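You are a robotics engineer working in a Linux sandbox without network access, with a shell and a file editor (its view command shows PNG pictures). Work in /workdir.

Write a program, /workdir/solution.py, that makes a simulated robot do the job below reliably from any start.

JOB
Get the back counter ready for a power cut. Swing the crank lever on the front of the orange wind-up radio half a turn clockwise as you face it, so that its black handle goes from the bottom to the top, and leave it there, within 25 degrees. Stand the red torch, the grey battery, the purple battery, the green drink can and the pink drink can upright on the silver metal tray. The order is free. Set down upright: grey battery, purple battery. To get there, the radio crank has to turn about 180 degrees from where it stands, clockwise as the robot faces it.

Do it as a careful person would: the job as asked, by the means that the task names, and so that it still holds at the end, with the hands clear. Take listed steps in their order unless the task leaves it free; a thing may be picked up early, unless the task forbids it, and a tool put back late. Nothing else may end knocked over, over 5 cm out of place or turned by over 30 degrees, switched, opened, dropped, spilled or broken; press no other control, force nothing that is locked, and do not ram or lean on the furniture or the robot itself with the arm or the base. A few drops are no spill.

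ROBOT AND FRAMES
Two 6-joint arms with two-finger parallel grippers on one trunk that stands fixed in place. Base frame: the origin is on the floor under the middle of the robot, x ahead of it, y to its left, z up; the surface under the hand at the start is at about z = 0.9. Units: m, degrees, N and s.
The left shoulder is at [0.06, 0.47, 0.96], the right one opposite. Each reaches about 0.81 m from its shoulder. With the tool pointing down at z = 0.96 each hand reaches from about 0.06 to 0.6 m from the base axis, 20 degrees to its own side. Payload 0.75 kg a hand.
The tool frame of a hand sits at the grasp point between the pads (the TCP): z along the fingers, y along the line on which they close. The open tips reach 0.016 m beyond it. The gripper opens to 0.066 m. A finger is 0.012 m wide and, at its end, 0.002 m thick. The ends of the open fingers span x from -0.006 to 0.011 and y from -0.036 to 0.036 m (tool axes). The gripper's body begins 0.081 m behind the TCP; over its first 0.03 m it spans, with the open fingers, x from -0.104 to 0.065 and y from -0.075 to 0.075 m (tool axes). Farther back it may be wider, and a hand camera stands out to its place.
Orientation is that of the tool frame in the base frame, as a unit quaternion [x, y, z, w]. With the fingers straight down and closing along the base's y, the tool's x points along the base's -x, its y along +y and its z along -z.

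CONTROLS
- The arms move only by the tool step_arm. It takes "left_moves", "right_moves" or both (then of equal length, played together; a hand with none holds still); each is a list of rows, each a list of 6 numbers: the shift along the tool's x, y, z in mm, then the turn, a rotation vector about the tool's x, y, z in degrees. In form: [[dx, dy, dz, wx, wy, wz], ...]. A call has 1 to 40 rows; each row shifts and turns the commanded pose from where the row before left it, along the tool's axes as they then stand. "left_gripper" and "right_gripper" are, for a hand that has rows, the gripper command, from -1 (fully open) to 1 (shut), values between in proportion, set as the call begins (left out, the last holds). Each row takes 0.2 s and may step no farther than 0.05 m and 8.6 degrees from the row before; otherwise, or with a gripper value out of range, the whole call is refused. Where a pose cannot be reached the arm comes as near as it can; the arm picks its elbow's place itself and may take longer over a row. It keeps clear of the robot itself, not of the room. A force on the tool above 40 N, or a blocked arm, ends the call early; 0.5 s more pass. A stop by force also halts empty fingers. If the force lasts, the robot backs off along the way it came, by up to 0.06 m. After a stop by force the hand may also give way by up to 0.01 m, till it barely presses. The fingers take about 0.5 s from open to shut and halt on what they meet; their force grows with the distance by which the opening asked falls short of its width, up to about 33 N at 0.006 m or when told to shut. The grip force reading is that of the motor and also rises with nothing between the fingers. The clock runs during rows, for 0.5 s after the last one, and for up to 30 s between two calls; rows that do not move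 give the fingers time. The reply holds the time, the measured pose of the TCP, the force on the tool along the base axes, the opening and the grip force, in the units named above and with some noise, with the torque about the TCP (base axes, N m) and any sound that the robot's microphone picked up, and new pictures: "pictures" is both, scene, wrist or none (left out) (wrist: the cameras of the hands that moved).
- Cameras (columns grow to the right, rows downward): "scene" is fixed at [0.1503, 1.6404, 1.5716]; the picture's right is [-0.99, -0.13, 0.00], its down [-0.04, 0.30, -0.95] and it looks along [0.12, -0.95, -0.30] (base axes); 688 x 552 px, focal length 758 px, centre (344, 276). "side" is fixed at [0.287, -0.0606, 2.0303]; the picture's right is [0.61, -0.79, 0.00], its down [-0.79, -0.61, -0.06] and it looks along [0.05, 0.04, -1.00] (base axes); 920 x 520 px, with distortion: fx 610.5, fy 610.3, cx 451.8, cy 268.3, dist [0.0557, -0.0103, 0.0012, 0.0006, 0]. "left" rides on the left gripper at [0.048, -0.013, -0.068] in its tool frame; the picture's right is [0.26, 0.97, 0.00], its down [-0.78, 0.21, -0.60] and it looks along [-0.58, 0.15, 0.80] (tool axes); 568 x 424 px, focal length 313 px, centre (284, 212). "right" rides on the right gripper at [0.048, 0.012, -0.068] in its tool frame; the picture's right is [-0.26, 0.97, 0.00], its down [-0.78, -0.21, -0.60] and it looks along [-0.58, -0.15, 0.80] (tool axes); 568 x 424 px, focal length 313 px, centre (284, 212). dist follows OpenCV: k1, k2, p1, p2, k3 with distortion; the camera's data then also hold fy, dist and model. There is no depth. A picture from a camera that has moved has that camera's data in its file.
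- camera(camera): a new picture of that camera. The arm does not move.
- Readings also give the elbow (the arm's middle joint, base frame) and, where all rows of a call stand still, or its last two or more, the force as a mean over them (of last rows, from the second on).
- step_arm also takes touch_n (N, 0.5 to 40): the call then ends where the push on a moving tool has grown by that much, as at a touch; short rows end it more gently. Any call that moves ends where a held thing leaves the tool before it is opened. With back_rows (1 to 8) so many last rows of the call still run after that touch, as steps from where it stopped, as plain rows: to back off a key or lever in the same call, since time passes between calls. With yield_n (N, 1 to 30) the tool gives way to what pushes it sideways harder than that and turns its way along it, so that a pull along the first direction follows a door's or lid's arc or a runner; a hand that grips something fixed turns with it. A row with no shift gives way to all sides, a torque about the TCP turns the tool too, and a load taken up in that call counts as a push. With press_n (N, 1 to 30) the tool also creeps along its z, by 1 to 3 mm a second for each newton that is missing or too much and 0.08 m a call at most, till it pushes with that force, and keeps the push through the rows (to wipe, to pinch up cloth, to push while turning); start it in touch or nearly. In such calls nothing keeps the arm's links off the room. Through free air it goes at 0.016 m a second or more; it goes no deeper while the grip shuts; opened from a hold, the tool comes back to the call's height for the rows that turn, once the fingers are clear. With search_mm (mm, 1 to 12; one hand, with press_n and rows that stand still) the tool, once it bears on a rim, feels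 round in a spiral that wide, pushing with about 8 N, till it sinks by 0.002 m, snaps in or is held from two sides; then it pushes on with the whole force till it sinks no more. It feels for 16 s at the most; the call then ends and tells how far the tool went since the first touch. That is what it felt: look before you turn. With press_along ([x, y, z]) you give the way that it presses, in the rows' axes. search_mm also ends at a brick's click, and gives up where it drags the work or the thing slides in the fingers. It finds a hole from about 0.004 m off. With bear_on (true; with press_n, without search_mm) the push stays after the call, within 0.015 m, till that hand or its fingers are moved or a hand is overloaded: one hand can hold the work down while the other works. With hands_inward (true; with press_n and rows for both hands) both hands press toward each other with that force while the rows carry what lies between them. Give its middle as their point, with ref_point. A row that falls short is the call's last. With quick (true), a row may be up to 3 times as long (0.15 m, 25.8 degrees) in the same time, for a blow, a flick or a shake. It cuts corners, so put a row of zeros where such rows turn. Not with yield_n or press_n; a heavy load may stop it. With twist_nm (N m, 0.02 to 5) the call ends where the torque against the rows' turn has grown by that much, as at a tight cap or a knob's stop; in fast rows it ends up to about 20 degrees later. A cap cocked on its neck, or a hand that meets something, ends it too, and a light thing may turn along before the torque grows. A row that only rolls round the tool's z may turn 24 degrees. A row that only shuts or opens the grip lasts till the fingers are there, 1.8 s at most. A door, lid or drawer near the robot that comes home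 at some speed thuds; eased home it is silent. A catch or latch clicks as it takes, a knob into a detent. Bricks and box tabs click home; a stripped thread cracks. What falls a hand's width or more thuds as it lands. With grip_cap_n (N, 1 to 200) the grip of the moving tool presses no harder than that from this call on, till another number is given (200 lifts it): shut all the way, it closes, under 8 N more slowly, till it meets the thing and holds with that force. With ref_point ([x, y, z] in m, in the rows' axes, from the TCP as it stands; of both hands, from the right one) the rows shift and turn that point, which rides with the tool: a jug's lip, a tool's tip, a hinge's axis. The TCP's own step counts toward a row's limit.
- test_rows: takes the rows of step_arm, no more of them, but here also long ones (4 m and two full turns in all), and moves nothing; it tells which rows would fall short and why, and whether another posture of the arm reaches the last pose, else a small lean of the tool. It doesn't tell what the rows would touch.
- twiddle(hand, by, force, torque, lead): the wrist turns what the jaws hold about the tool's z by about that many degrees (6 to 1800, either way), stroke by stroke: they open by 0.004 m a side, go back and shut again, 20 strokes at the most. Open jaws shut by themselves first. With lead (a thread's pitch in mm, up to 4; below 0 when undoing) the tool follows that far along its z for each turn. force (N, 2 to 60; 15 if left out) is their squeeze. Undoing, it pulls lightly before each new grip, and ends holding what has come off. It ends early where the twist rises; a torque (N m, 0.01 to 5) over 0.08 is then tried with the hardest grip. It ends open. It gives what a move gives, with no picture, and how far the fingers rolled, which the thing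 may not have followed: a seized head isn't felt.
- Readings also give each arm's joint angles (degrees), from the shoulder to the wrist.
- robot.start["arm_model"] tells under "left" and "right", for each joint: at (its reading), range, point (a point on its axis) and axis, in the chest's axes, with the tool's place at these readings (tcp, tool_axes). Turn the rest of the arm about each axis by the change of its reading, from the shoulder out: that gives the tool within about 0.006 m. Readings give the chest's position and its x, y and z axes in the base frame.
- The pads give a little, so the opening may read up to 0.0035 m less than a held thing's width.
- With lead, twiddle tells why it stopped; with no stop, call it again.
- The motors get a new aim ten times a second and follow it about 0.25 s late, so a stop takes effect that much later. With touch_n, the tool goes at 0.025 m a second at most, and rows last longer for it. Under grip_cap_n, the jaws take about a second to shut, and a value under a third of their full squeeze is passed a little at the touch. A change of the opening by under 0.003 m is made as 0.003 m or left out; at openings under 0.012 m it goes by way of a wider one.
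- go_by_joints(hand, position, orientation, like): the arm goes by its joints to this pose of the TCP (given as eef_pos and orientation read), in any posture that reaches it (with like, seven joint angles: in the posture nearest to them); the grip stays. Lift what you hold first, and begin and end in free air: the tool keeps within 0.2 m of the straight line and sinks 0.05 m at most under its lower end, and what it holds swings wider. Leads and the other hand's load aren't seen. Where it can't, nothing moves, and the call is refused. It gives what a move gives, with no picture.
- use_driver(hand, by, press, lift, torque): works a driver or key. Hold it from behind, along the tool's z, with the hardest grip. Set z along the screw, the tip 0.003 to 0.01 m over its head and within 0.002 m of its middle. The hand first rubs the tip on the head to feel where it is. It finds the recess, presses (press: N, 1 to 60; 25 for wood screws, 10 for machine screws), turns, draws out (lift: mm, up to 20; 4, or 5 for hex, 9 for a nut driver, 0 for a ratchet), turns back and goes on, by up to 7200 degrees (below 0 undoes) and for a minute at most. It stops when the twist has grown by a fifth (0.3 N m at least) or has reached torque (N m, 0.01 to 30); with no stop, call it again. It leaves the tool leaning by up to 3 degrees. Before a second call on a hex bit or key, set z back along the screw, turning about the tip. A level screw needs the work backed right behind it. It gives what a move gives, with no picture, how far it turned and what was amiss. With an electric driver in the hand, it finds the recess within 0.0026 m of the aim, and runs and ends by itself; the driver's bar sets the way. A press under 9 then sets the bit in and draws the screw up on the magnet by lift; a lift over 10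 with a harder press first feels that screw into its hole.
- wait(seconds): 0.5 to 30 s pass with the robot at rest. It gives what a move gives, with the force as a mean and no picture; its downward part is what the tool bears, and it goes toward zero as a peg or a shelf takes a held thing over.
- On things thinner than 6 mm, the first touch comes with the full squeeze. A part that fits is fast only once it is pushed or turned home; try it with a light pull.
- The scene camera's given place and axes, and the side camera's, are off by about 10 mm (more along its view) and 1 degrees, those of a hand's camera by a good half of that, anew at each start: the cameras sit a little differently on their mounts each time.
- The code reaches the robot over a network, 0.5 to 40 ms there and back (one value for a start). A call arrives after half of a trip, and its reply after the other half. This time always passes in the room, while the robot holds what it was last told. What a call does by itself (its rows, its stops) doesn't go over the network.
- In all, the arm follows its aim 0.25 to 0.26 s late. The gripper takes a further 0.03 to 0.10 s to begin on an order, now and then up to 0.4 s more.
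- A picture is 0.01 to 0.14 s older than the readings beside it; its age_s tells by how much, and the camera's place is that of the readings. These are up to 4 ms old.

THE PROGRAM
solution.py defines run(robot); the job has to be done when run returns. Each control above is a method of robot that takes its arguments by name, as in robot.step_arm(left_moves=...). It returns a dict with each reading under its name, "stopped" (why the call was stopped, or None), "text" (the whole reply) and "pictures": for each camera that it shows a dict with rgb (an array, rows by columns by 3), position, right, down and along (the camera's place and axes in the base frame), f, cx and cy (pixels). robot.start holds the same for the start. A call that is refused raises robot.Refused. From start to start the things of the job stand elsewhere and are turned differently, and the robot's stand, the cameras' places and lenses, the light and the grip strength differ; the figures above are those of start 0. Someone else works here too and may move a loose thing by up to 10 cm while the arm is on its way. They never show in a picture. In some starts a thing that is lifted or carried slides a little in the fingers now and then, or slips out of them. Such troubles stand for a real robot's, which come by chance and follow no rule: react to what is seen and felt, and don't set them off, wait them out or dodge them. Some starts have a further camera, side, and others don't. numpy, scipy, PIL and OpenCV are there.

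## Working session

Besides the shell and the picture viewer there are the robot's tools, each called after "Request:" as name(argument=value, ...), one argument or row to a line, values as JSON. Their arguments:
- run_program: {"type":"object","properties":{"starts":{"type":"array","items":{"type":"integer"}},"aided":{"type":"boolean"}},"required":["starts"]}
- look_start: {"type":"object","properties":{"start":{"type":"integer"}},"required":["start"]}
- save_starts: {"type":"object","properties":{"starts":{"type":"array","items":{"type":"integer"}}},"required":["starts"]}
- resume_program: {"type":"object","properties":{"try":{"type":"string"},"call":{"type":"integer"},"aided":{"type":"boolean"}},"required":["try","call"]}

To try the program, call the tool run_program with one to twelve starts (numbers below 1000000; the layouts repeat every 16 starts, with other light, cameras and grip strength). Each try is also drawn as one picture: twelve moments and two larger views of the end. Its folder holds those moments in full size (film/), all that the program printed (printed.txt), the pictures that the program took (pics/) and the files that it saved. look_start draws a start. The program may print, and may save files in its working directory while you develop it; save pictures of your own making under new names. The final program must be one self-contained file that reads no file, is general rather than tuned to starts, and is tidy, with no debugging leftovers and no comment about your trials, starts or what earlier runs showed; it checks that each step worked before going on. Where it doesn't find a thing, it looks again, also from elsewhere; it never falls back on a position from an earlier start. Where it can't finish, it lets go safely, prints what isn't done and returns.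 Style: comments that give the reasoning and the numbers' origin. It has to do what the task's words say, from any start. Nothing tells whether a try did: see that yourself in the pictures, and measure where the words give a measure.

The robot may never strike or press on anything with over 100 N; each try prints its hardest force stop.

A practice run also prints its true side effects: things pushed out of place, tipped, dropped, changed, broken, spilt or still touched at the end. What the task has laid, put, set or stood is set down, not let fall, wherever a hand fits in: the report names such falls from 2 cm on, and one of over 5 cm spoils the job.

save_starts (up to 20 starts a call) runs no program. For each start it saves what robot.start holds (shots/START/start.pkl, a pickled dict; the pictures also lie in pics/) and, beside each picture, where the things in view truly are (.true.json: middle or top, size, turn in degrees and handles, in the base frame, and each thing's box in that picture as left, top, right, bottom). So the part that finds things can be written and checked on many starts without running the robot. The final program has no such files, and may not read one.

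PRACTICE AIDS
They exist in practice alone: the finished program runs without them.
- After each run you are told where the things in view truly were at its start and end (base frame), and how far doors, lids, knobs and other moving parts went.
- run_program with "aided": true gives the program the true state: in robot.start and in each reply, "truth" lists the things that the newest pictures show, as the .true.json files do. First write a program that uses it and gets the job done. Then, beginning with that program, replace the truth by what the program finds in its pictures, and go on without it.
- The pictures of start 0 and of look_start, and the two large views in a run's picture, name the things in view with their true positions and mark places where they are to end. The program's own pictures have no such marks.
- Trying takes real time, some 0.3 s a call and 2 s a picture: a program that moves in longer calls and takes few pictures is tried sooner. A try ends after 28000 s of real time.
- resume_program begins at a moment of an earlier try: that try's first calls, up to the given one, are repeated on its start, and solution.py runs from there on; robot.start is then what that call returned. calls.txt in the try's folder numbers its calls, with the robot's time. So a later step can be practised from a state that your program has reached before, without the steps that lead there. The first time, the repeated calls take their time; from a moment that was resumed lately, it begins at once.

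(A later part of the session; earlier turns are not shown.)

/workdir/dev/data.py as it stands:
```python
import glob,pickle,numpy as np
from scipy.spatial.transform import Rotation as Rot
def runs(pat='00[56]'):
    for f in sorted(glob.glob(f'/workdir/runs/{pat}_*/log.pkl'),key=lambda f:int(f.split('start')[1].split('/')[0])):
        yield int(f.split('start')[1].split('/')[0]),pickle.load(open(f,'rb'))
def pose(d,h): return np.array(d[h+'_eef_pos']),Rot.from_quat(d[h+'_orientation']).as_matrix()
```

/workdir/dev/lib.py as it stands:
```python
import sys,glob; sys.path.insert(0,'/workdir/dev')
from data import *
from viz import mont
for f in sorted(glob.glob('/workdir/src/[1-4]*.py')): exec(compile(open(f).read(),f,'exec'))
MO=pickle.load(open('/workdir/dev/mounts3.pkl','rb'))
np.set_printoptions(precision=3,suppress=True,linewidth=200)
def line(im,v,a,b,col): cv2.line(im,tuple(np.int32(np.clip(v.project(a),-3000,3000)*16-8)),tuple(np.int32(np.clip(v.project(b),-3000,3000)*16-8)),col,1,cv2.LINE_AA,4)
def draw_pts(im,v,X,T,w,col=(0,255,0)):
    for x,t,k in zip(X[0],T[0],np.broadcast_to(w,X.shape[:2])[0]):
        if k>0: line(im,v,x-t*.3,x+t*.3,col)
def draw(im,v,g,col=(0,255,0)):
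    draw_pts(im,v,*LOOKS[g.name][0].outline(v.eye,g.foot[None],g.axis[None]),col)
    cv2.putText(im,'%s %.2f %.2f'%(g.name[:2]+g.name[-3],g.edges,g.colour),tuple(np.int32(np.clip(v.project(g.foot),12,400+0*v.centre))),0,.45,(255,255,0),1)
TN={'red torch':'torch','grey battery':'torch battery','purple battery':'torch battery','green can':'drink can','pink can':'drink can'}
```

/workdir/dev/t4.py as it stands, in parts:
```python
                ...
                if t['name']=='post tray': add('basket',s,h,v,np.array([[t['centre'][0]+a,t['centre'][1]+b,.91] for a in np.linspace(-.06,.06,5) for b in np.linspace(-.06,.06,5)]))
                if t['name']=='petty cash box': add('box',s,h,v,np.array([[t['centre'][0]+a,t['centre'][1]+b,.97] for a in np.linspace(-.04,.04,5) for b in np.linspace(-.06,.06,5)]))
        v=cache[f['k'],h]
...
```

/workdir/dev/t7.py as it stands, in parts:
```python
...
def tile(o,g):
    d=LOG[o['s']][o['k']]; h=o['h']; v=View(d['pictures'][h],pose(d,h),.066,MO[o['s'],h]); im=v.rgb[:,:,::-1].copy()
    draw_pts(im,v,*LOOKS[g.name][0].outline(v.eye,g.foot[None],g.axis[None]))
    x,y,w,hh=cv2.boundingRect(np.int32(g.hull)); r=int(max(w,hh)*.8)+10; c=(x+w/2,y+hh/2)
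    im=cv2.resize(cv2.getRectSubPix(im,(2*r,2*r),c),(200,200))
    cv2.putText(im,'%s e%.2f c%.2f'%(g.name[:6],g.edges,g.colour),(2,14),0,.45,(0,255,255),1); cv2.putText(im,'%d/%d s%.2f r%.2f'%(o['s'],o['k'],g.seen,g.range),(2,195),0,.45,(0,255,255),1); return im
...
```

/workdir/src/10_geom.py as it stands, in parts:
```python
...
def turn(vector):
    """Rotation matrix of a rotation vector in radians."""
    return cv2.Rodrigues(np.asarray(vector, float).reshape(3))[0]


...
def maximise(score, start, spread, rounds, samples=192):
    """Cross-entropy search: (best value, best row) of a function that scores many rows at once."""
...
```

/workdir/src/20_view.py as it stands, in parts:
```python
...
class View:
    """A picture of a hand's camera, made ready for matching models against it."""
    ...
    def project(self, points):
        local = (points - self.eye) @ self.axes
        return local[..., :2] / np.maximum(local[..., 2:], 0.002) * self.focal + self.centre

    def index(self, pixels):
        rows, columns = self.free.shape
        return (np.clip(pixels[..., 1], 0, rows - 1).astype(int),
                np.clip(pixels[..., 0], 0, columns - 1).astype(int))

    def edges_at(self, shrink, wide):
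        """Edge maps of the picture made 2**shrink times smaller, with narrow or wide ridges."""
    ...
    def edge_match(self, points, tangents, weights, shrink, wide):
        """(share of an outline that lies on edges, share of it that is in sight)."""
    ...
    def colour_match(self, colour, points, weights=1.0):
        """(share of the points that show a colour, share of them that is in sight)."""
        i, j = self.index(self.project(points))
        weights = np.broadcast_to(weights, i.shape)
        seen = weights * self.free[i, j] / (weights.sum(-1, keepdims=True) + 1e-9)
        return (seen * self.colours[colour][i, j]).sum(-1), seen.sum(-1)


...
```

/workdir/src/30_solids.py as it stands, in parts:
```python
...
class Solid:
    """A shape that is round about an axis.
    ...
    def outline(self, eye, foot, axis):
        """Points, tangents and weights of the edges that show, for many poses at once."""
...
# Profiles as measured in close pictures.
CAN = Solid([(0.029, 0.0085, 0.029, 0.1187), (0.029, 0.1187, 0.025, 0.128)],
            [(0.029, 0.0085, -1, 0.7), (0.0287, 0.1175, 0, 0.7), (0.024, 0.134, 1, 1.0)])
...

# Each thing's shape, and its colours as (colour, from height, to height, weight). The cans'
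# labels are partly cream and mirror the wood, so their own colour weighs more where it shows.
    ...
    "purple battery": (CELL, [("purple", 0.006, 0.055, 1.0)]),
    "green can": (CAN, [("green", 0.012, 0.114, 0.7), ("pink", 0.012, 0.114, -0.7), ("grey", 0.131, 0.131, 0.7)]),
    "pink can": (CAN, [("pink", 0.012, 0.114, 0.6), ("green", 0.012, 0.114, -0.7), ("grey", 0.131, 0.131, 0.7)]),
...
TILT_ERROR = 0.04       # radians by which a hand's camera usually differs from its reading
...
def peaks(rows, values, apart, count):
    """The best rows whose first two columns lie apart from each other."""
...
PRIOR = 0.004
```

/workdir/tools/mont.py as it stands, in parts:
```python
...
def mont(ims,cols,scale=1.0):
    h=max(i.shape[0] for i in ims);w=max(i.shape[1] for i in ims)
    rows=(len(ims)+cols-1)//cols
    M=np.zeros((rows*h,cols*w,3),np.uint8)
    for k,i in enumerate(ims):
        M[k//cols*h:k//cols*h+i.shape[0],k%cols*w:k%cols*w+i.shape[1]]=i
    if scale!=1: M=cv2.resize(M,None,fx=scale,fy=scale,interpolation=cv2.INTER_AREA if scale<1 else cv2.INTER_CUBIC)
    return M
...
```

```bash
cd /workdir && python - <<'EOF'
s=open('src/30_solids.py').read()
i=s.index('CAN = Solid'); j=s.index('# Each thing')
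s=s[:i]+'''CAN = Solid([(0.029, 0.0094, 0.029, 0.1186), (0.029, 0.1186, 0.0263, 0.126)],
            [(0.029, 0.0094, -1, 0.7), (0.029, 0.0175, 0, 1.0), (0.029, 0.1175, 0, 1.0), (0.0263, 0.127, 0, 0.5),
             (0.024, 0.134, 1, 1.3)])
TORCH = Solid([(0.0178, 0.0, 0.0178, 0.014), (0.0167, 0.014, 0.0167, 0.07), (0.0157, 0.07, 0.0157, 0.1043),
               (0.0157, 0.1043, 0.0256, 0.126), (0.0256, 0.126, 0.0256, 0.1385), (0.0265, 0.1385, 0.0265, 0.15)],
              [(0.0178, 0.0, -1, 1.0), (0.0265, 0.1385, 0, 1.0), (0.0265, 0.15, 1, 0.7)], head=(0.0265, 0.1385))
CELL = Solid([(0.0165, 0.0, 0.0165, 0.0585)], [(0.0165, 0.0, -1, 1.0), (0.0163, 0.0585, 1, 1.0)])

'''+s[j:]
s=s.replace("0.012, 0.114","0.022, 0.114")
open('src/30_solids.py','w').write(s)
EOF
cat > src/40_fixtures.py <<'EOF'

# ---------------------------------------------------------------- tray, boxes and radio

# Colour, length, width and height of the tray and of the two boxes that a hand could meet.
BOXES = {"tray": ("grey", 0.39, 0.27, 0.018), "basket": ("red", 0.345, 0.255, 0.065),
         "cash box": ("blue", 0.168, 0.25, 0.085)}


def box_score(views, name, rows, margins):
    """For rows of (x, y, yaw): how much of the box's border shows its colour inside and another
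    outside, summed over the views."""
    colour, length, width, height = BOXES[name]
    along, across = np.linspace(-0.43, 0.43, 10) * length, np.linspace(-0.4, 0.4, 7) * width
    border = np.array([(u, s * width / 2, 0, s) for s in (1, -1) for u in along]
                      + [(s * length / 2, v, s, 0) for s in (1, -1) for v in across])
    phase = np.exp(1j * rows[:, 2:3])
    centre = rows[:, :1] + 1j * rows[:, 1:2]
    edge, outward = centre + phase * (border[:, 0] + 1j * border[:, 1]), phase * (border[:, 2] + 1j * border[:, 3])
    total = np.zeros(len(rows))
    for view in views:
        # The outline runs along the foot of the sides that face the camera and the top of the others.
        facing = ((view.eye[0] + 1j * view.eye[1] - edge) * outward.conj()).real > 0
        z = TOP + height * np.where(facing, name == "tray", 1.0)
        for margin in margins:
            inner, outer = (view.index(view.project(np.stack([p.real, p.imag, z], -1)))
                            for p in (edge - margin * outward, edge + margin * outward))
            shade = view.colours[colour]
            total += (view.free[inner] * view.free[outer] * (shade[inner] - shade[outer])).mean(1) / len(margins)
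        core = centre + 0.5 * (edge - centre)
        found, seen = view.colour_match(colour, np.stack([core.real, core.imag, 0 * z + TOP + height / 2], -1))
        total -= 0.5 * (seen - found)
    return total


def fit_box(views, name, near=None):
    """(score, (x, y, yaw)) of a box anywhere on the counter, or close to an earlier pose."""
    if near is None:
        rows = np.mgrid[0.32:0.8:0.025, -0.95:1.0:0.025, 0:np.pi:np.pi / 14].reshape(3, -1).T
        middles = np.c_[rows[:, :2], np.full(len(rows), TOP + 0.02)][:, None]
        around = np.array([[0.05, 0, 0], [-0.05, 0, 0], [0, 0.05, 0], [0, -0.05, 0]])
        rows = rows[sum(view.colour_match(BOXES[name][0], middles + around)[0] for view in views) > 0.4]
    else:
        rows = near + np.mgrid[-0.12:0.121:0.02, -0.12:0.121:0.02, -0.6:0.61:0.15].reshape(3, -1).T
    if not len(rows):
        return 0.0, None
    values = np.concatenate([box_score(views, name, part, [0.025]) for part in np.array_split(rows, 1 + len(rows) // 3000)])
    margins = [0.005, 0.012, 0.02]
    return max((maximise(lambda rows: box_score(views, name, rows, margins), seed, [0.015, 0.015, 0.1], 8, 128)
                for seed in peaks(rows, values + 1, 0.04, 3)), key=lambda result: result[0])


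# The radio is bolted square to the counter. Its parts are given from the crank's pivot on its front.
PIVOT_HEIGHT = 0.985
CRANK_RADIUS = 0.05
KNOB_DEPTH = 0.062      # from the front to the middle of the black handle
KNOB = Solid([(0.0115, 0.0, 0.0115, 0.022)], [(0.0115, 0.0, 0, 0.5), (0.0105, 0.022, 1, 1.0)])
HUB = Solid([(0.0145, 0.0, 0.0145, 0.01)], [(0.0145, 0.01, 1, 1.0)])
PANELS = [("black", -0.038, 0.032, 0.0725, 0.0915),     # display: colour, y from and to, z from and to
          ("black", 0.067, 0.135, 0.083, 0.094),        # name plate
          ("grey", 0.078, 0.138, -0.073, 0.0)]          # grille
ORANGE_SPOTS = np.array([[0, y, z] for y in (-0.055, -0.03, 0.035, 0.06) for z in (-0.06, -0.03, 0.03, 0.055)]
                        + [[0, y, 0.018] for y in (0.085, 0.125)] + [[0, 0.05, 0.085], [0, -0.052, 0.08]])


def crank_arm(degrees):
    """From the pivot to the handle; 0 is down, and clockwise as the robot faces it passes +y."""
    angle = np.radians(degrees)
    return np.stack([0 * angle, np.sin(angle), -np.cos(angle)], -1)


def radio_colours(view, pivot, axes):
    def share(colour, local):
        found, seen = view.colour_match(colour, pivot[:, None] + np.asarray(local, float) @ axes)
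        return found + 0.3 * (1 - seen)

    beyond = [[0.04, y, z] for y in (-0.13, 0.2) for z in (-0.04, 0.04)] + [[0, y, -0.105] for y in (-0.03, 0.1)]
    total = share("orange", ORANGE_SPOTS) - 0.5 * share("orange", beyond) - 0.3 * share("orange", [[-0.024, 0, 0]])
    for _, y0, y1, z0, z1 in PANELS:
        total -= 0.2 * share("orange", [[0, y0 + t * (y1 - y0), (z0 + z1) / 2] for t in (0.15, 0.5, 0.85)])
    return total


def radio_outline(view, pivot, axes, angle):
    """Points, tangents and weights of the panels' borders, the hub, the lever and the handle."""
    corners = np.array([[[0, y0, z0], [0, y1, z0], [0, y1, z1], [0, y0, z1]] for _, y0, y1, z0, z1 in PANELS])
    lines = np.roll(corners, -1, 1) - corners
    local = (corners + np.linspace(0.1, 0.9, 5)[:, None, None, None] * lines).reshape(-1, 3)
    parts = [(pivot[:, None] + local @ axes, np.tile(lines.reshape(-1, 3) / 5, (5, 1)) @ axes,
              np.full((len(pivot), len(local)), 0.7))]
    out, arm, side = -axes[:, 0], (crank_arm(angle)[:, None] @ axes)[:, 0], (crank_arm(angle + 90)[:, None] @ axes)[:, 0]
    parts.append(HUB.outline(view.eye, pivot + (HUB_FRONT - HUB.height) * out, out))
    parts.append(KNOB.outline(view.eye, pivot + CRANK_RADIUS * arm + (KNOB_FRONT - KNOB.height) * out, out))
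    reach = np.linspace(0.017, 0.037, 6)[:, None]
    for s in (1, -1):
        line = (pivot + LEVER_FRONT * out + s * LEVER_HALF * side)[:, None] + reach * arm[:, None]
        parts.append((line, 0 * line + 0.004 * arm[:, None], np.ones(line.shape[:2])))
    return [np.concatenate(x, 1) for x in zip(*parts)]


HUB_FRONT, KNOB_FRONT, LEVER_FRONT, LEVER_HALF = 0.024, 0.074, 0.021, 0.01


class RadioSighting:
    """The radio in one picture: its pivot on the counter (place), the handle as the hand's readings
    would have it (handle) and the crank's angle against the radio's own panels."""

    def __init__(self, view, near=None):
        grid = (np.mgrid[0.55:0.85:0.012, -0.45:0.45:0.008, -0.032:0.033:0.008].reshape(3, -1).T + PIVOT_HEIGHT * UP
                if near is None else near + np.mgrid[-0.03:0.031:0.005, -0.03:0.031:0.004, -0.024:0.025:0.004].reshape(3, -1).T)
        seed = grid[radio_colours(view, grid, np.eye(3)).argmax()]
        size = 0.05 * view.focal / np.linalg.norm(seed - view.eye)

        def poses(rows):
            return rows[:, :3], Rotation.from_rotvec(rows[:, 3:6]).as_matrix().transpose(0, 2, 1), rows[:, 6]

        def score(rows, wide):
            pivot, axes, angle = poses(rows)
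            edges, seen = view.edge_match(*radio_outline(view, pivot, axes, angle), int(wide and size > 50), wide)
            handle = pivot + ((CRANK_RADIUS * crank_arm(angle) - [KNOB_DEPTH, 0, 0])[:, None] @ axes)[:, 0]
            black = view.colour_match("black", handle[:, None] + 0.005 * np.r_[np.eye(3), -np.eye(3)])[0]
            return (edges + 0.3 * (1 - seen) + 0.3 * radio_colours(view, pivot, axes) + 0.15 * black
                    - PRIOR * (rows[:, 3:6] ** 2).sum(1) / TILT_ERROR ** 2)

        results = []
        for angle in np.arange(0, 360, 45):
            results.append(maximise(lambda rows: score(rows, True), [*seed, 0, 0, 0, angle],
                                    [0.01, 0.005, 0.005, 0.03, 0.03, 0.03, 15], 7))
        results.sort(key=lambda result: -result[0])
        _, row = max((maximise(lambda rows: score(rows, False), results[k][1], [0.003, 0.001, 0.001, 0.02, 0.02, 0.02, 4], 12)
                      for k in (0, 0, 0, 1)), key=lambda result: result[0])
        pivot, axes, angle = poses(row[None])
        edges, seen = view.edge_match(*radio_outline(view, pivot, axes, angle), 0, False)
        self.row = row
        self.seen, self.edges = float(seen[0]), float(edges[0]) / max(float(seen[0]), 0.5)
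        self.angle = (row[6] + 90) % 360 - 90
        self.pivot = pivot[0]
        self.handle = pivot[0] + (CRANK_RADIUS * crank_arm(row[6]) - [KNOB_DEPTH, 0, 0]) @ axes[0]
        self.place = view.tcp + axes[0] @ (pivot[0] - view.tcp)
        self.error = 0.003 + TILT_ERROR * np.linalg.norm(pivot[0] - view.tcp)
EOF
cat > dev/t8.py <<'EOF'
from lib import *
import time
ims=[]; TB={'tray':'baking tray','basket':'post tray','cash box':'petty cash box'}
for s,log in runs():
    T={t['name']:t for d in log[::-1] for t in d['truth']}
    V=[View(d['pictures'][h],pose(d,h),.066,MO[s,h]) for d in log for h in HANDS if h in d['pictures'] and d['tag'] in('start','survey')]
    r=[]; t0=time.time()
    for n in BOXES:
        val,x=fit_box(V,n); t=T.get(TB[n])
        if x is None or t is None: r.append(f'{n} {val:.2f} {x} {t is None}'); continue
        yaw=t['yaw']+(0 if n=='tray' else 90)
        r.append('%s %.2f e %.0f %.0f %.0f'%(n,val,*(1000*(x[:2]-t['centre'][:2])),(np.degrees(x[2])-yaw+90)%180-90))
    print(s,r,round(time.time()-t0,1))
EOF
cat > dev/t9.py <<'EOF'
from lib import *
import time
ims=[]; out=[]
for s,log in runs():
    t={t['name']:t for d in log[::-1] for t in d['truth']}['radio crank']; P=np.array(t['pivot'])
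    for k,d in enumerate(log):
        if d['tag'] not in('crank_far','crank') and k not in(1,4): continue
        h=list(d['pictures'])[0]; v=View(d['pictures'][h],pose(d,h),.066,MO[s,h]); g=RadioSighting(v)
        print(s,k,h,'%.2f e%.2f s%.2f a%.0f'%(np.linalg.norm(P-v.eye),g.edges,g.seen,g.angle),((g.place-P)*1000).round(),((g.handle-t['handles'][0])*1000).round(),np.degrees(g.row[3:6]).round(1))
        out.append((s,k,h,g.row,g.edges,np.linalg.norm(P-v.eye)))
        if d['tag']!='survey':
            im=v.rgb[:,:,::-1].copy(); draw_pts(im,v,*radio_outline(v,g.row[None,:3],turn(g.row[3:6]).T[None],g.row[6:7])); ims.append(im)
pickle.dump(out,open('dev/radio.pkl','wb'))
cv2.imwrite('view/a.png',mont(ims[:9],3,1))
EOF
export OMP_NUM_THREADS=1 OPENBLAS_NUM_THREADS=1; python dev/t8.py > /tmp/a.txt & python dev/t9.py | head -45; wait; cat /tmp/a.txt
```

```text
1 1 left 0.85 e0.43 s1.00 a0 [ 54. -24.  23.] [ 37. -15. -18.] [ 1.5  3.  -0. ]
1 4 right 0.71 e0.30 s0.31 a196 [70.  8. 13.] [ 59. -21.  76.] [-0.8  3.4 -1.3]
1 7 right 0.43 e0.58 s1.00 a-2 [ 12. -13.  -5.] [ 11. -10.  -4.] [ 1.9  0.4 -0.5]
1 8 right 0.27 e0.57 s0.91 a-2 [10.  1. -5.] [12.  3.  2.] [ 2.5 -2.3  0.4]
1 9 right 0.20 e0.49 s0.90 a-1 [16.  1. -3.] [17.  3.  1.] [ 1.7 -3.3  2. ]
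2 1 left 0.85 e0.45 s1.00 a0 [-27. -27.   3.] [-20.  -6. -18.] [ 3.5 -1.1 -0.1]
2 4 right 0.72 e0.15 s1.00 a190 [73. 88.  4.] [74. 66. 95.] [-0.   0.8 -1.3]
2 7 right 0.44 e0.53 s1.00 a-0 [  8. -16.  -7.] [ 13. -17.  -0.] [ 2.  -1.1 -1.8]
2 8 right 0.27 e0.46 s0.89 a2 [ 10.  -1. -12.] [15.  5.  1.] [ 2.9 -4.8  0.4]
2 9 right 0.21 e0.21 s0.91 a14 [45.  7. -4.] [46. 16. -4.] [ 0.5  0.5 -2.2]
3 1 left 0.69 e0.48 s1.00 a-1 [ -6. -10.  -6.] [-17. -27.  -8.] [ 2.4 -1.2 -4.2]
3 4 right 0.77 e0.41 s1.00 a-2 [  3. -18. -10.] [  7. -12.   5.] [ 1.9 -0.3 -0.4]
3 7 left 0.42 e0.51 s0.93 a-1 [ 8.  3. -2.] [  0. -11.  -5.] [ 2.9 -0.4 -5.4]
3 8 left 0.26 e0.43 s0.89 a1 [ 5.  1. -3.] [ 8.  8. -0.] [ 4.8 -3.1  0.1]
3 9 left 0.20 e0.42 s0.81 a6 [13.  4. -3.] [13.  6. -0.] [-0.9 -2.3 -2.5]
5 1 left 0.80 e0.47 s1.00 a4 [ 30. -15.  16.] [ 28. -12.  16.] [ 4.4 -4.  -3.1]
5 4 right 0.68 e0.50 s1.00 a-4 [ 17. -18.  -3.] [-18.  43.  -7.] [1.8 1.5 7. ]
5 7 right 0.42 e0.53 s1.00 a-2 [ 11. -13.  -3.] [-1. 18. -4.] [1.6 0.8 6.3]
5 8 right 0.26 e0.51 s0.92 a-2 [10. -9. -4.] [11. -8. -1.] [-1.3 -1.8  2. ]
5 9 right 0.20 e0.20 s0.95 a4 [42. -3. -2.] [41.  1. -4.] [0.1 1.5 0.4]
6 1 left 0.69 e0.35 s0.75 a-1 [69. 11. 25.] [51. 15. -5.] [0.6 3.3 0.1]
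6 4 right 0.78 e0.40 s1.00 a-1 [  3. -19. -19.] [  1. -12. -12.] [-0.2 -1.1  1.3]
6 7 left 0.43 e0.54 s0.78 a-1 [ 9. -7. 11.] [12.  8.  7.] [-0.9  1.2  4.2]
6 8 left 0.27 e0.46 s0.89 a-2 [-2. -8. -7.] [  4. -10.   3.] [-4.4 -2.9  2.6]
6 9 left 0.20 e0.16 s0.84 a-7 [ 54. -17.  -4.] [ 54. -22.  -6.] [-2.1  2.1  1.3]
7 1 left 0.71 e0.35 s0.66 a3 [57. 18. -6.] [48. -6. -6.] [-2.2  0.8 -1.4]
7 4 right 0.85 e0.40 s1.00 a-6 [ 49.   6. -29.] [48. 35. 17.] [ 6.3  0.7 -0.3]
7 7 left 0.42 e0.52 s0.86 a-2 [10. 11.  8.] [9. 3. 8.] [-2.2  0.5 -0.1]
7 8 left 0.26 e0.45 s0.90 a-4 [-1.  3. -1.] [ 1. -2.  4.] [-3.1 -1.3  0.9]
7 9 left 0.20 e0.15 s0.86 a1 [ 79. -16. -16.] [ 79. -13. -16.] [-2.2  0.5  1.5]
8 1 left 0.71 e0.51 s0.89 a-1 [ 7. -4. -2.] [ -5. -25.  -8.] [ 0.6  0.6 -2.8]
8 4 right 0.84 e0.40 s1.00 a-2 [  1. -13. -10.] [-19.  14.   0.] [ 1.  -0.3  2.7]
8 7 left 0.41 e0.54 s1.00 a-1 [ 5. -7.  3.] [  0. -10.  -2.] [ 0.9  0.9 -1.3]
8 8 left 0.19 e0.23 s0.88 a1 [37.  5. -7.] [36.  1. -8.] [-0.8  0.9 -2.5]
9 1 left 0.70 e0.49 s1.00 a1 [  3. -12.   8.] [-17. -31.  -1.] [ 0.9  0.6 -3.4]
9 4 right 0.76 e0.43 s1.00 a-4 [ -4.  -9. -10.] [-16.  24.  15.] [ 2.2 -1.4  3.2]
9 7 left 0.41 e0.53 s1.00 a-1 [ -0. -11.   2.] [ -3. -16.   0.] [ 0.9 -0.  -1.5]
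9 8 left 0.25 e0.47 s0.94 a-1 [-1. -0. -2.] [ 1.  1. -1.] [ 1.5 -1.2  0.5]
9 9 left 0.18 e0.58 s0.73 a-1 [10.  2. -5.] [12.  1. -1.] [ 1.6 -4.1 -0.5]
10 1 left 0.69 e0.41 s0.83 a1 [39. -2.  4.] [ 20.  -0. -22.] [ 2.9  1.8 -1.9]
10 4 right 0.78 e0.41 s1.00 a-3 [ -0. -16. -16.] [-16.   9.  -4.] [2.5 0.8 1.6]
10 7 left 0.42 e0.51 s0.84 a-1 [ 6. -5.  0.] [ 5.  2. -5.] [ 2.8  0.2 -0.6]
10 8 left 0.26 e0.55 s0.90 a-0 [11. -3. -6.] [15. -1.  1.] [ 2.3 -3.8 -0.2]
10 9 left 0.19 e0.22 s0.85 a-6 [ 43.  -8. -11.] [ 44. -12. -10.] [ 0.9 -0.9  0.3]
11 1 left 0.79 e0.46 s1.00 a2 [22. -3.  7.] [ 8. -7. -8.] [ 1.8  0.4 -1.9]
1 ['tray 2.28 e 8 -16 -4', 'basket 0.91 [ 0.618 -0.822 -0.054] True', 'cash box 0.95 e 47 -21 -86'] 1.2
2 ['tray 2.17 e 18 -18 -5', 'basket 0.71 e -28 -38 -4', 'cash box 1.10 [0.765 0.57  1.516] True'] 1.1
3 ['tray 1.61 e 12 -0 -1', 'basket 1.82 e 2 -10 -1', 'cash box 0.63 [ 0.679  0.863 -0.019] True'] 1.1
5 ['tray 2.06 e -31 20 5', 'basket 0.92 e 20 34 6', 'cash box 0.24 e 65 47 -4'] 1.1
6 ['tray 1.66 e 8 -10 -0', 'basket 1.32 e -2 -11 -3', 'cash box 0.36 [0.697 0.919 0.442] True'] 1.2
7 ['tray 1.50 e 32 2 5', 'basket 1.44 e 36 6 -1', 'cash box -0.24 [0.793 0.923 2.044] True'] 1.1
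8 ['tray 2.58 e -16 3 2', 'basket 1.89 e 9 10 3', 'cash box 0.42 [ 0.712  0.916 -0.044] True'] 1.2
9 ['tray 1.73 e -5 15 1', 'basket 1.74 e 21 13 3', 'cash box 0.43 [0.677 0.809 0.002] True'] 1.2
10 ['tray 3.13 e -17 7 -1', 'basket 1.60 e -8 16 0', 'cash box 0.54 [0.714 0.891 0.296] True'] 1.3
11 ['tray 2.66 e -9 6 -0', 'basket 0.73 e -6 10 1', 'cash box 0.59 [0.779 0.704 1.641] True'] 1.2
12 ['tray 1.84 e 0 21 2', 'basket 1.58 e 1 11 2', 'cash box 0.25 [0.625 0.952 0.997] True'] 1.3
13 ['tray 2.57 e -8 -6 -0', 'basket 1.68 e 21 -23 1', 'cash box 0.39 [0.643 0.829 1.598] True'] 1.2
14 ['tray 2.09 e -6 8 -1', 'basket 1.46 e 34 -5 0', 'cash box 0.41 [0.687 0.97  1.106] True'] 1.3
15 ['tray 1.91 e 1 -18 -1', 'basket 0.74 [ 0.619 -0.815 -0.028] True', 'cash box 1.51 e 19 9 8'] 1.2
16 ['tray 1.72 e 5 -7 1', 'basket 1.48 e 4 -24 -1', 'cash box 0.48 [0.655 0.819 0.543] True'] 1.2
20 ['tray 2.18 e -13 -24 -3', 'basket 2.04 e 17 2 -0', 'cash box 0.38 [0.681 0.897 3.208] True'] 1.4
```

View /workdir/view/a.png

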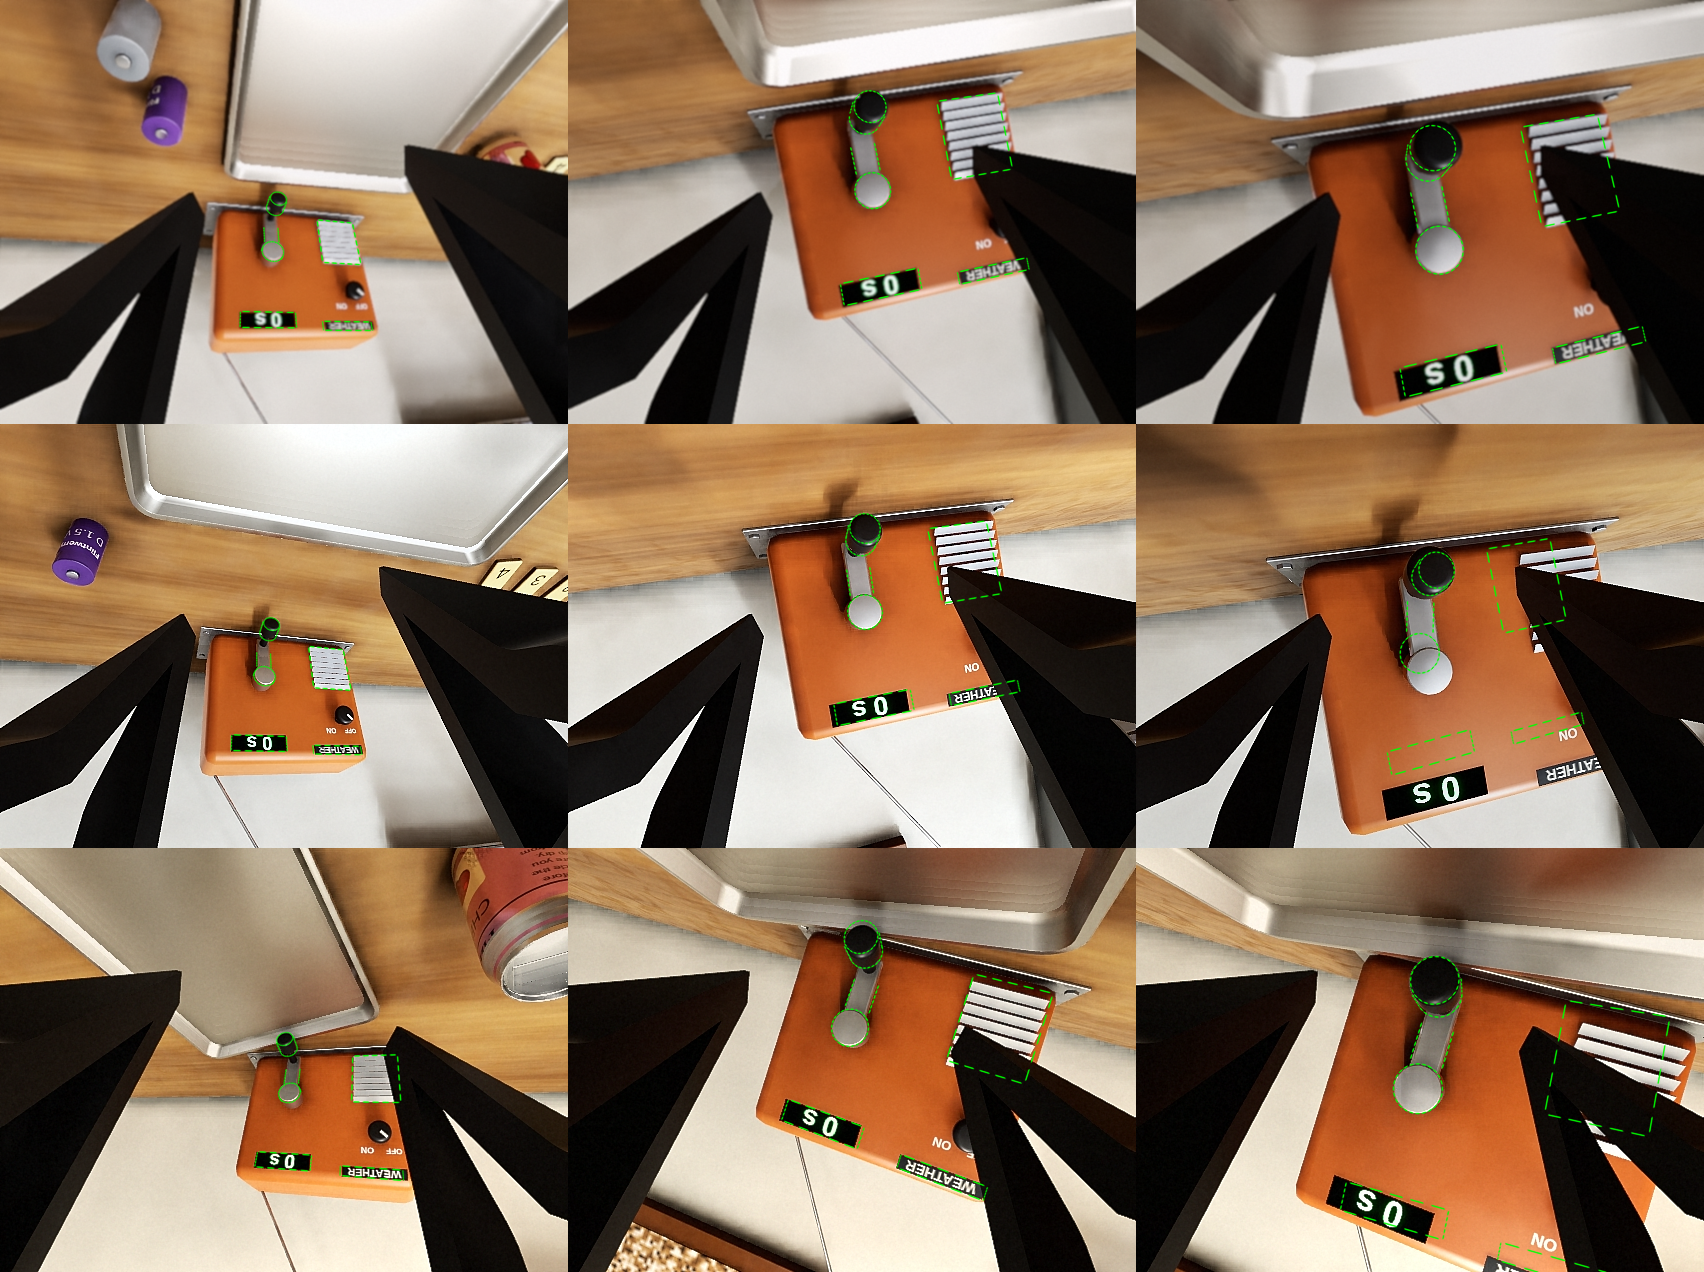

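```bash
cd /workdir && cat > dev/t10.py <<'EOF'
from lib import *
import lib
G=lib.__dict__
P=dict(dy0=-.038,dy1=.032,dz0=.0725,dz1=.0915,ly0=.067,ly1=.135,lz0=.083,lz1=.094,gy0=.078,gy1=.138,gz0=-.073,gz1=0.,hf=.024,hr=.0145,kf=.074,kr=.0115,kt=.0105,kl=.022,lf=.021,lh=.01)
def setp(p):
    G['PANELS']=[('black',p['dy0'],p['dy1'],p['dz0'],p['dz1']),('black',p['ly0'],p['ly1'],p['lz0'],p['lz1']),('grey',p['gy0'],p['gy1'],p['gz0'],p['gz1'])]
    G['HUB']=Solid([(p['hr'],0,p['hr'],.01)],[(p['hr'],.01,1,1.)]); G['KNOB']=Solid([(p['kr'],0,p['kr'],p['kl'])],[(p['kr'],0,0,.5),(p['kt'],p['kl'],1,1.)])
    G['HUB_FRONT'],G['KNOB_FRONT'],G['LEVER_FRONT'],G['LEVER_HALF']=p['hf'],p['kf'],p['lf'],p['lh']
def sc(e,rows,wide,shrink=0):
    v,_,Pv=e; axes=Rotation.from_rotvec(rows[:,3:6]).as_matrix().transpose(0,2,1)
    ed,seen=v.edge_match(*radio_outline(v,rows[:,:3],axes,0*rows[:,0]),shrink,wide)
    place=v.tcp+(axes@(rows[:,:3]-v.tcp)[:,:,None])[:,:,0]
    return ed+.3*(1-seen)-.001*((rows[:,3:6]**2).sum(1)/.04**2+((place-Pv)**2).sum(1)/.005**2),place
V=[]
for s,log in runs():
    t={t['name']:t for d in log[::-1] for t in d['truth']}['radio crank']; Pv=np.array(t['pivot'])
    for k,d in enumerate(log):
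        if d['tag'] not in('crank_far','crank'): continue
        h=list(d['pictures'])[0]; v=View(d['pictures'][h],pose(d,h),.066,MO[s,h]); v.colours=None; e=[v,None,Pv]
        e[1]=max((maximise(lambda r:sc(e,r,True,1)[0],[*Pv,0,0,0],[.008]*3+[.03]*3,9) for _ in range(3)),key=lambda r:r[0])[1]
        e[1]=maximise(lambda r:sc(e,r,True)[0],e[1],[.002]*3+[.02]*3,9)[1]; v.edges={}; v.edges_at(0,0); v.edges.pop((0,True)); V.append(e)
def total(p,keep=False):
    setp(p); t=[]
    for e in V:
        if keep:
            val,e[1]=maximise(lambda r:sc(e,r,False)[0],e[1],[.001,.0005,.0005,.01,.01,.01],14); t.append(val)
        else: t.append(sc(e,e[1][None],False)[0][0])
    return np.mean(t)
for it in range(14):
    a=total(P,True); E=np.array([np.r_[(sc(e,e[1][None],False)[1][0]-e[2])*1000,np.degrees(e[1][3:])] for e in V])
    if it%4==0 or it==13: print(len(V),a,E.mean(0),E.std(0),{k:round(v,4) for k,v in P.items()},flush=True)
    for k in P:
        D=np.arange(-5,6)*.0004*(2 if k in('hf','kf','lf','kl') else 1)
        r=np.array([total({**P,k:P[k]+d}) for d in D]); r=np.convolve(np.pad(r,1,'edge'),[1,2,1],'valid'); P[k]+=float(D[r.argmax()])
ims=[]; setp(P)
for v,x,_ in V[:6]:
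    im=v.rgb[:,:,::-1].copy(); draw_pts(im,v,*radio_outline(v,x[None,:3],turn(x[3:6]).T[None],np.zeros(1))); ims.append(im)
cv2.imwrite('view/a.png',mont(ims,3,1))
EOF
export OMP_NUM_THREADS=1 OPENBLAS_NUM_THREADS=1; time python dev/t10.py
```

```text
47 0.48445051575923037 [ 7.535 -1.811 -1.694  1.214 -1.248  0.076] [3.625 6.165 3.569 2.461 1.398 2.171] {'dy0': -0.038, 'dy1': 0.032, 'dz0': 0.0725, 'dz1': 0.0915, 'ly0': 0.067, 'ly1': 0.135, 'lz0': 0.083, 'lz1': 0.094, 'gy0': 0.078, 'gy1': 0.138, 'gz0': -0.073, 'gz1': 0.0, 'hf': 0.024, 'hr': 0.0145, 'kf': 0.074, 'kr': 0.0115, 'kt': 0.0105, 'kl': 0.022, 'lf': 0.021, 'lh': 0.01}
47 0.5520252375497375 [ 8.131 -1.259 -0.725  1.09  -1.03  -0.054] [3.418 5.614 3.452 2.445 1.443 2.214] {'dy0': -0.038, 'dy1': 0.0312, 'dz0': 0.0725, 'dz1': 0.0915, 'ly0': 0.0694, 'ly1': 0.1326, 'lz0': 0.0826, 'lz1': 0.094, 'gy0': 0.08, 'gy1': 0.138, 'gz0': -0.0726, 'gz1': 0.0008, 'hf': 0.024, 'hr': 0.0141, 'kf': 0.074, 'kr': 0.0103, 'kt': 0.0105, 'kl': 0.018, 'lf': 0.0226, 'lh': 0.0092}
47 0.5548080127944423 [ 8.084 -0.962 -0.769  1.056 -1.009 -0.112] [3.222 5.634 3.526 2.44  1.402 2.237] {'dy0': -0.038, 'dy1': 0.0312, 'dz0': 0.0725, 'dz1': 0.0915, 'ly0': 0.0694, 'ly1': 0.1326, 'lz0': 0.0826, 'lz1': 0.094, 'gy0': 0.08, 'gy1': 0.1388, 'gz0': -0.0726, 'gz1': 0.0008, 'hf': 0.024, 'hr': 0.0141, 'kf': 0.074, 'kr': 0.0103, 'kt': 0.0105, 'kl': 0.018, 'lf': 0.0226, 'lh': 0.0092}
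47 0.5562416749915463 [ 8.102 -0.803 -0.664  1.043 -0.973 -0.137] [3.308 5.451 3.392 2.431 1.433 2.234] {'dy0': -0.038, 'dy1': 0.0312, 'dz0': 0.0725, 'dz1': 0.0915, 'ly0': 0.0694, 'ly1': 0.1326, 'lz0': 0.0826, 'lz1': 0.094, 'gy0': 0.08, 'gy1': 0.1396, 'gz0': -0.0726, 'gz1': 0.0008, 'hf': 0.024, 'hr': 0.0141, 'kf': 0.074, 'kr': 0.0103, 'kt': 0.0105, 'kl': 0.0172, 'lf': 0.0226, 'lh': 0.0092}
47 0.5568626153848898 [ 8.081 -0.719 -0.577  1.051 -0.944 -0.149] [3.274 5.392 3.426 2.422 1.418 2.248] {'dy0': -0.038, 'dy1': 0.0312, 'dz0': 0.0725, 'dz1': 0.0915, 'ly0': 0.0694, 'ly1': 0.1326, 'lz0': 0.0826, 'lz1': 0.094, 'gy0': 0.08, 'gy1': 0.14, 'gz0': -0.0726, 'gz1': 0.0008, 'hf': 0.024, 'hr': 0.0141, 'kf': 0.074, 'kr': 0.0103, 'kt': 0.0105, 'kl': 0.0172, 'lf': 0.0226, 'lh': 0.0092}
real	1m40.208s
user	1m38.862s
sys	0m0.596s
```

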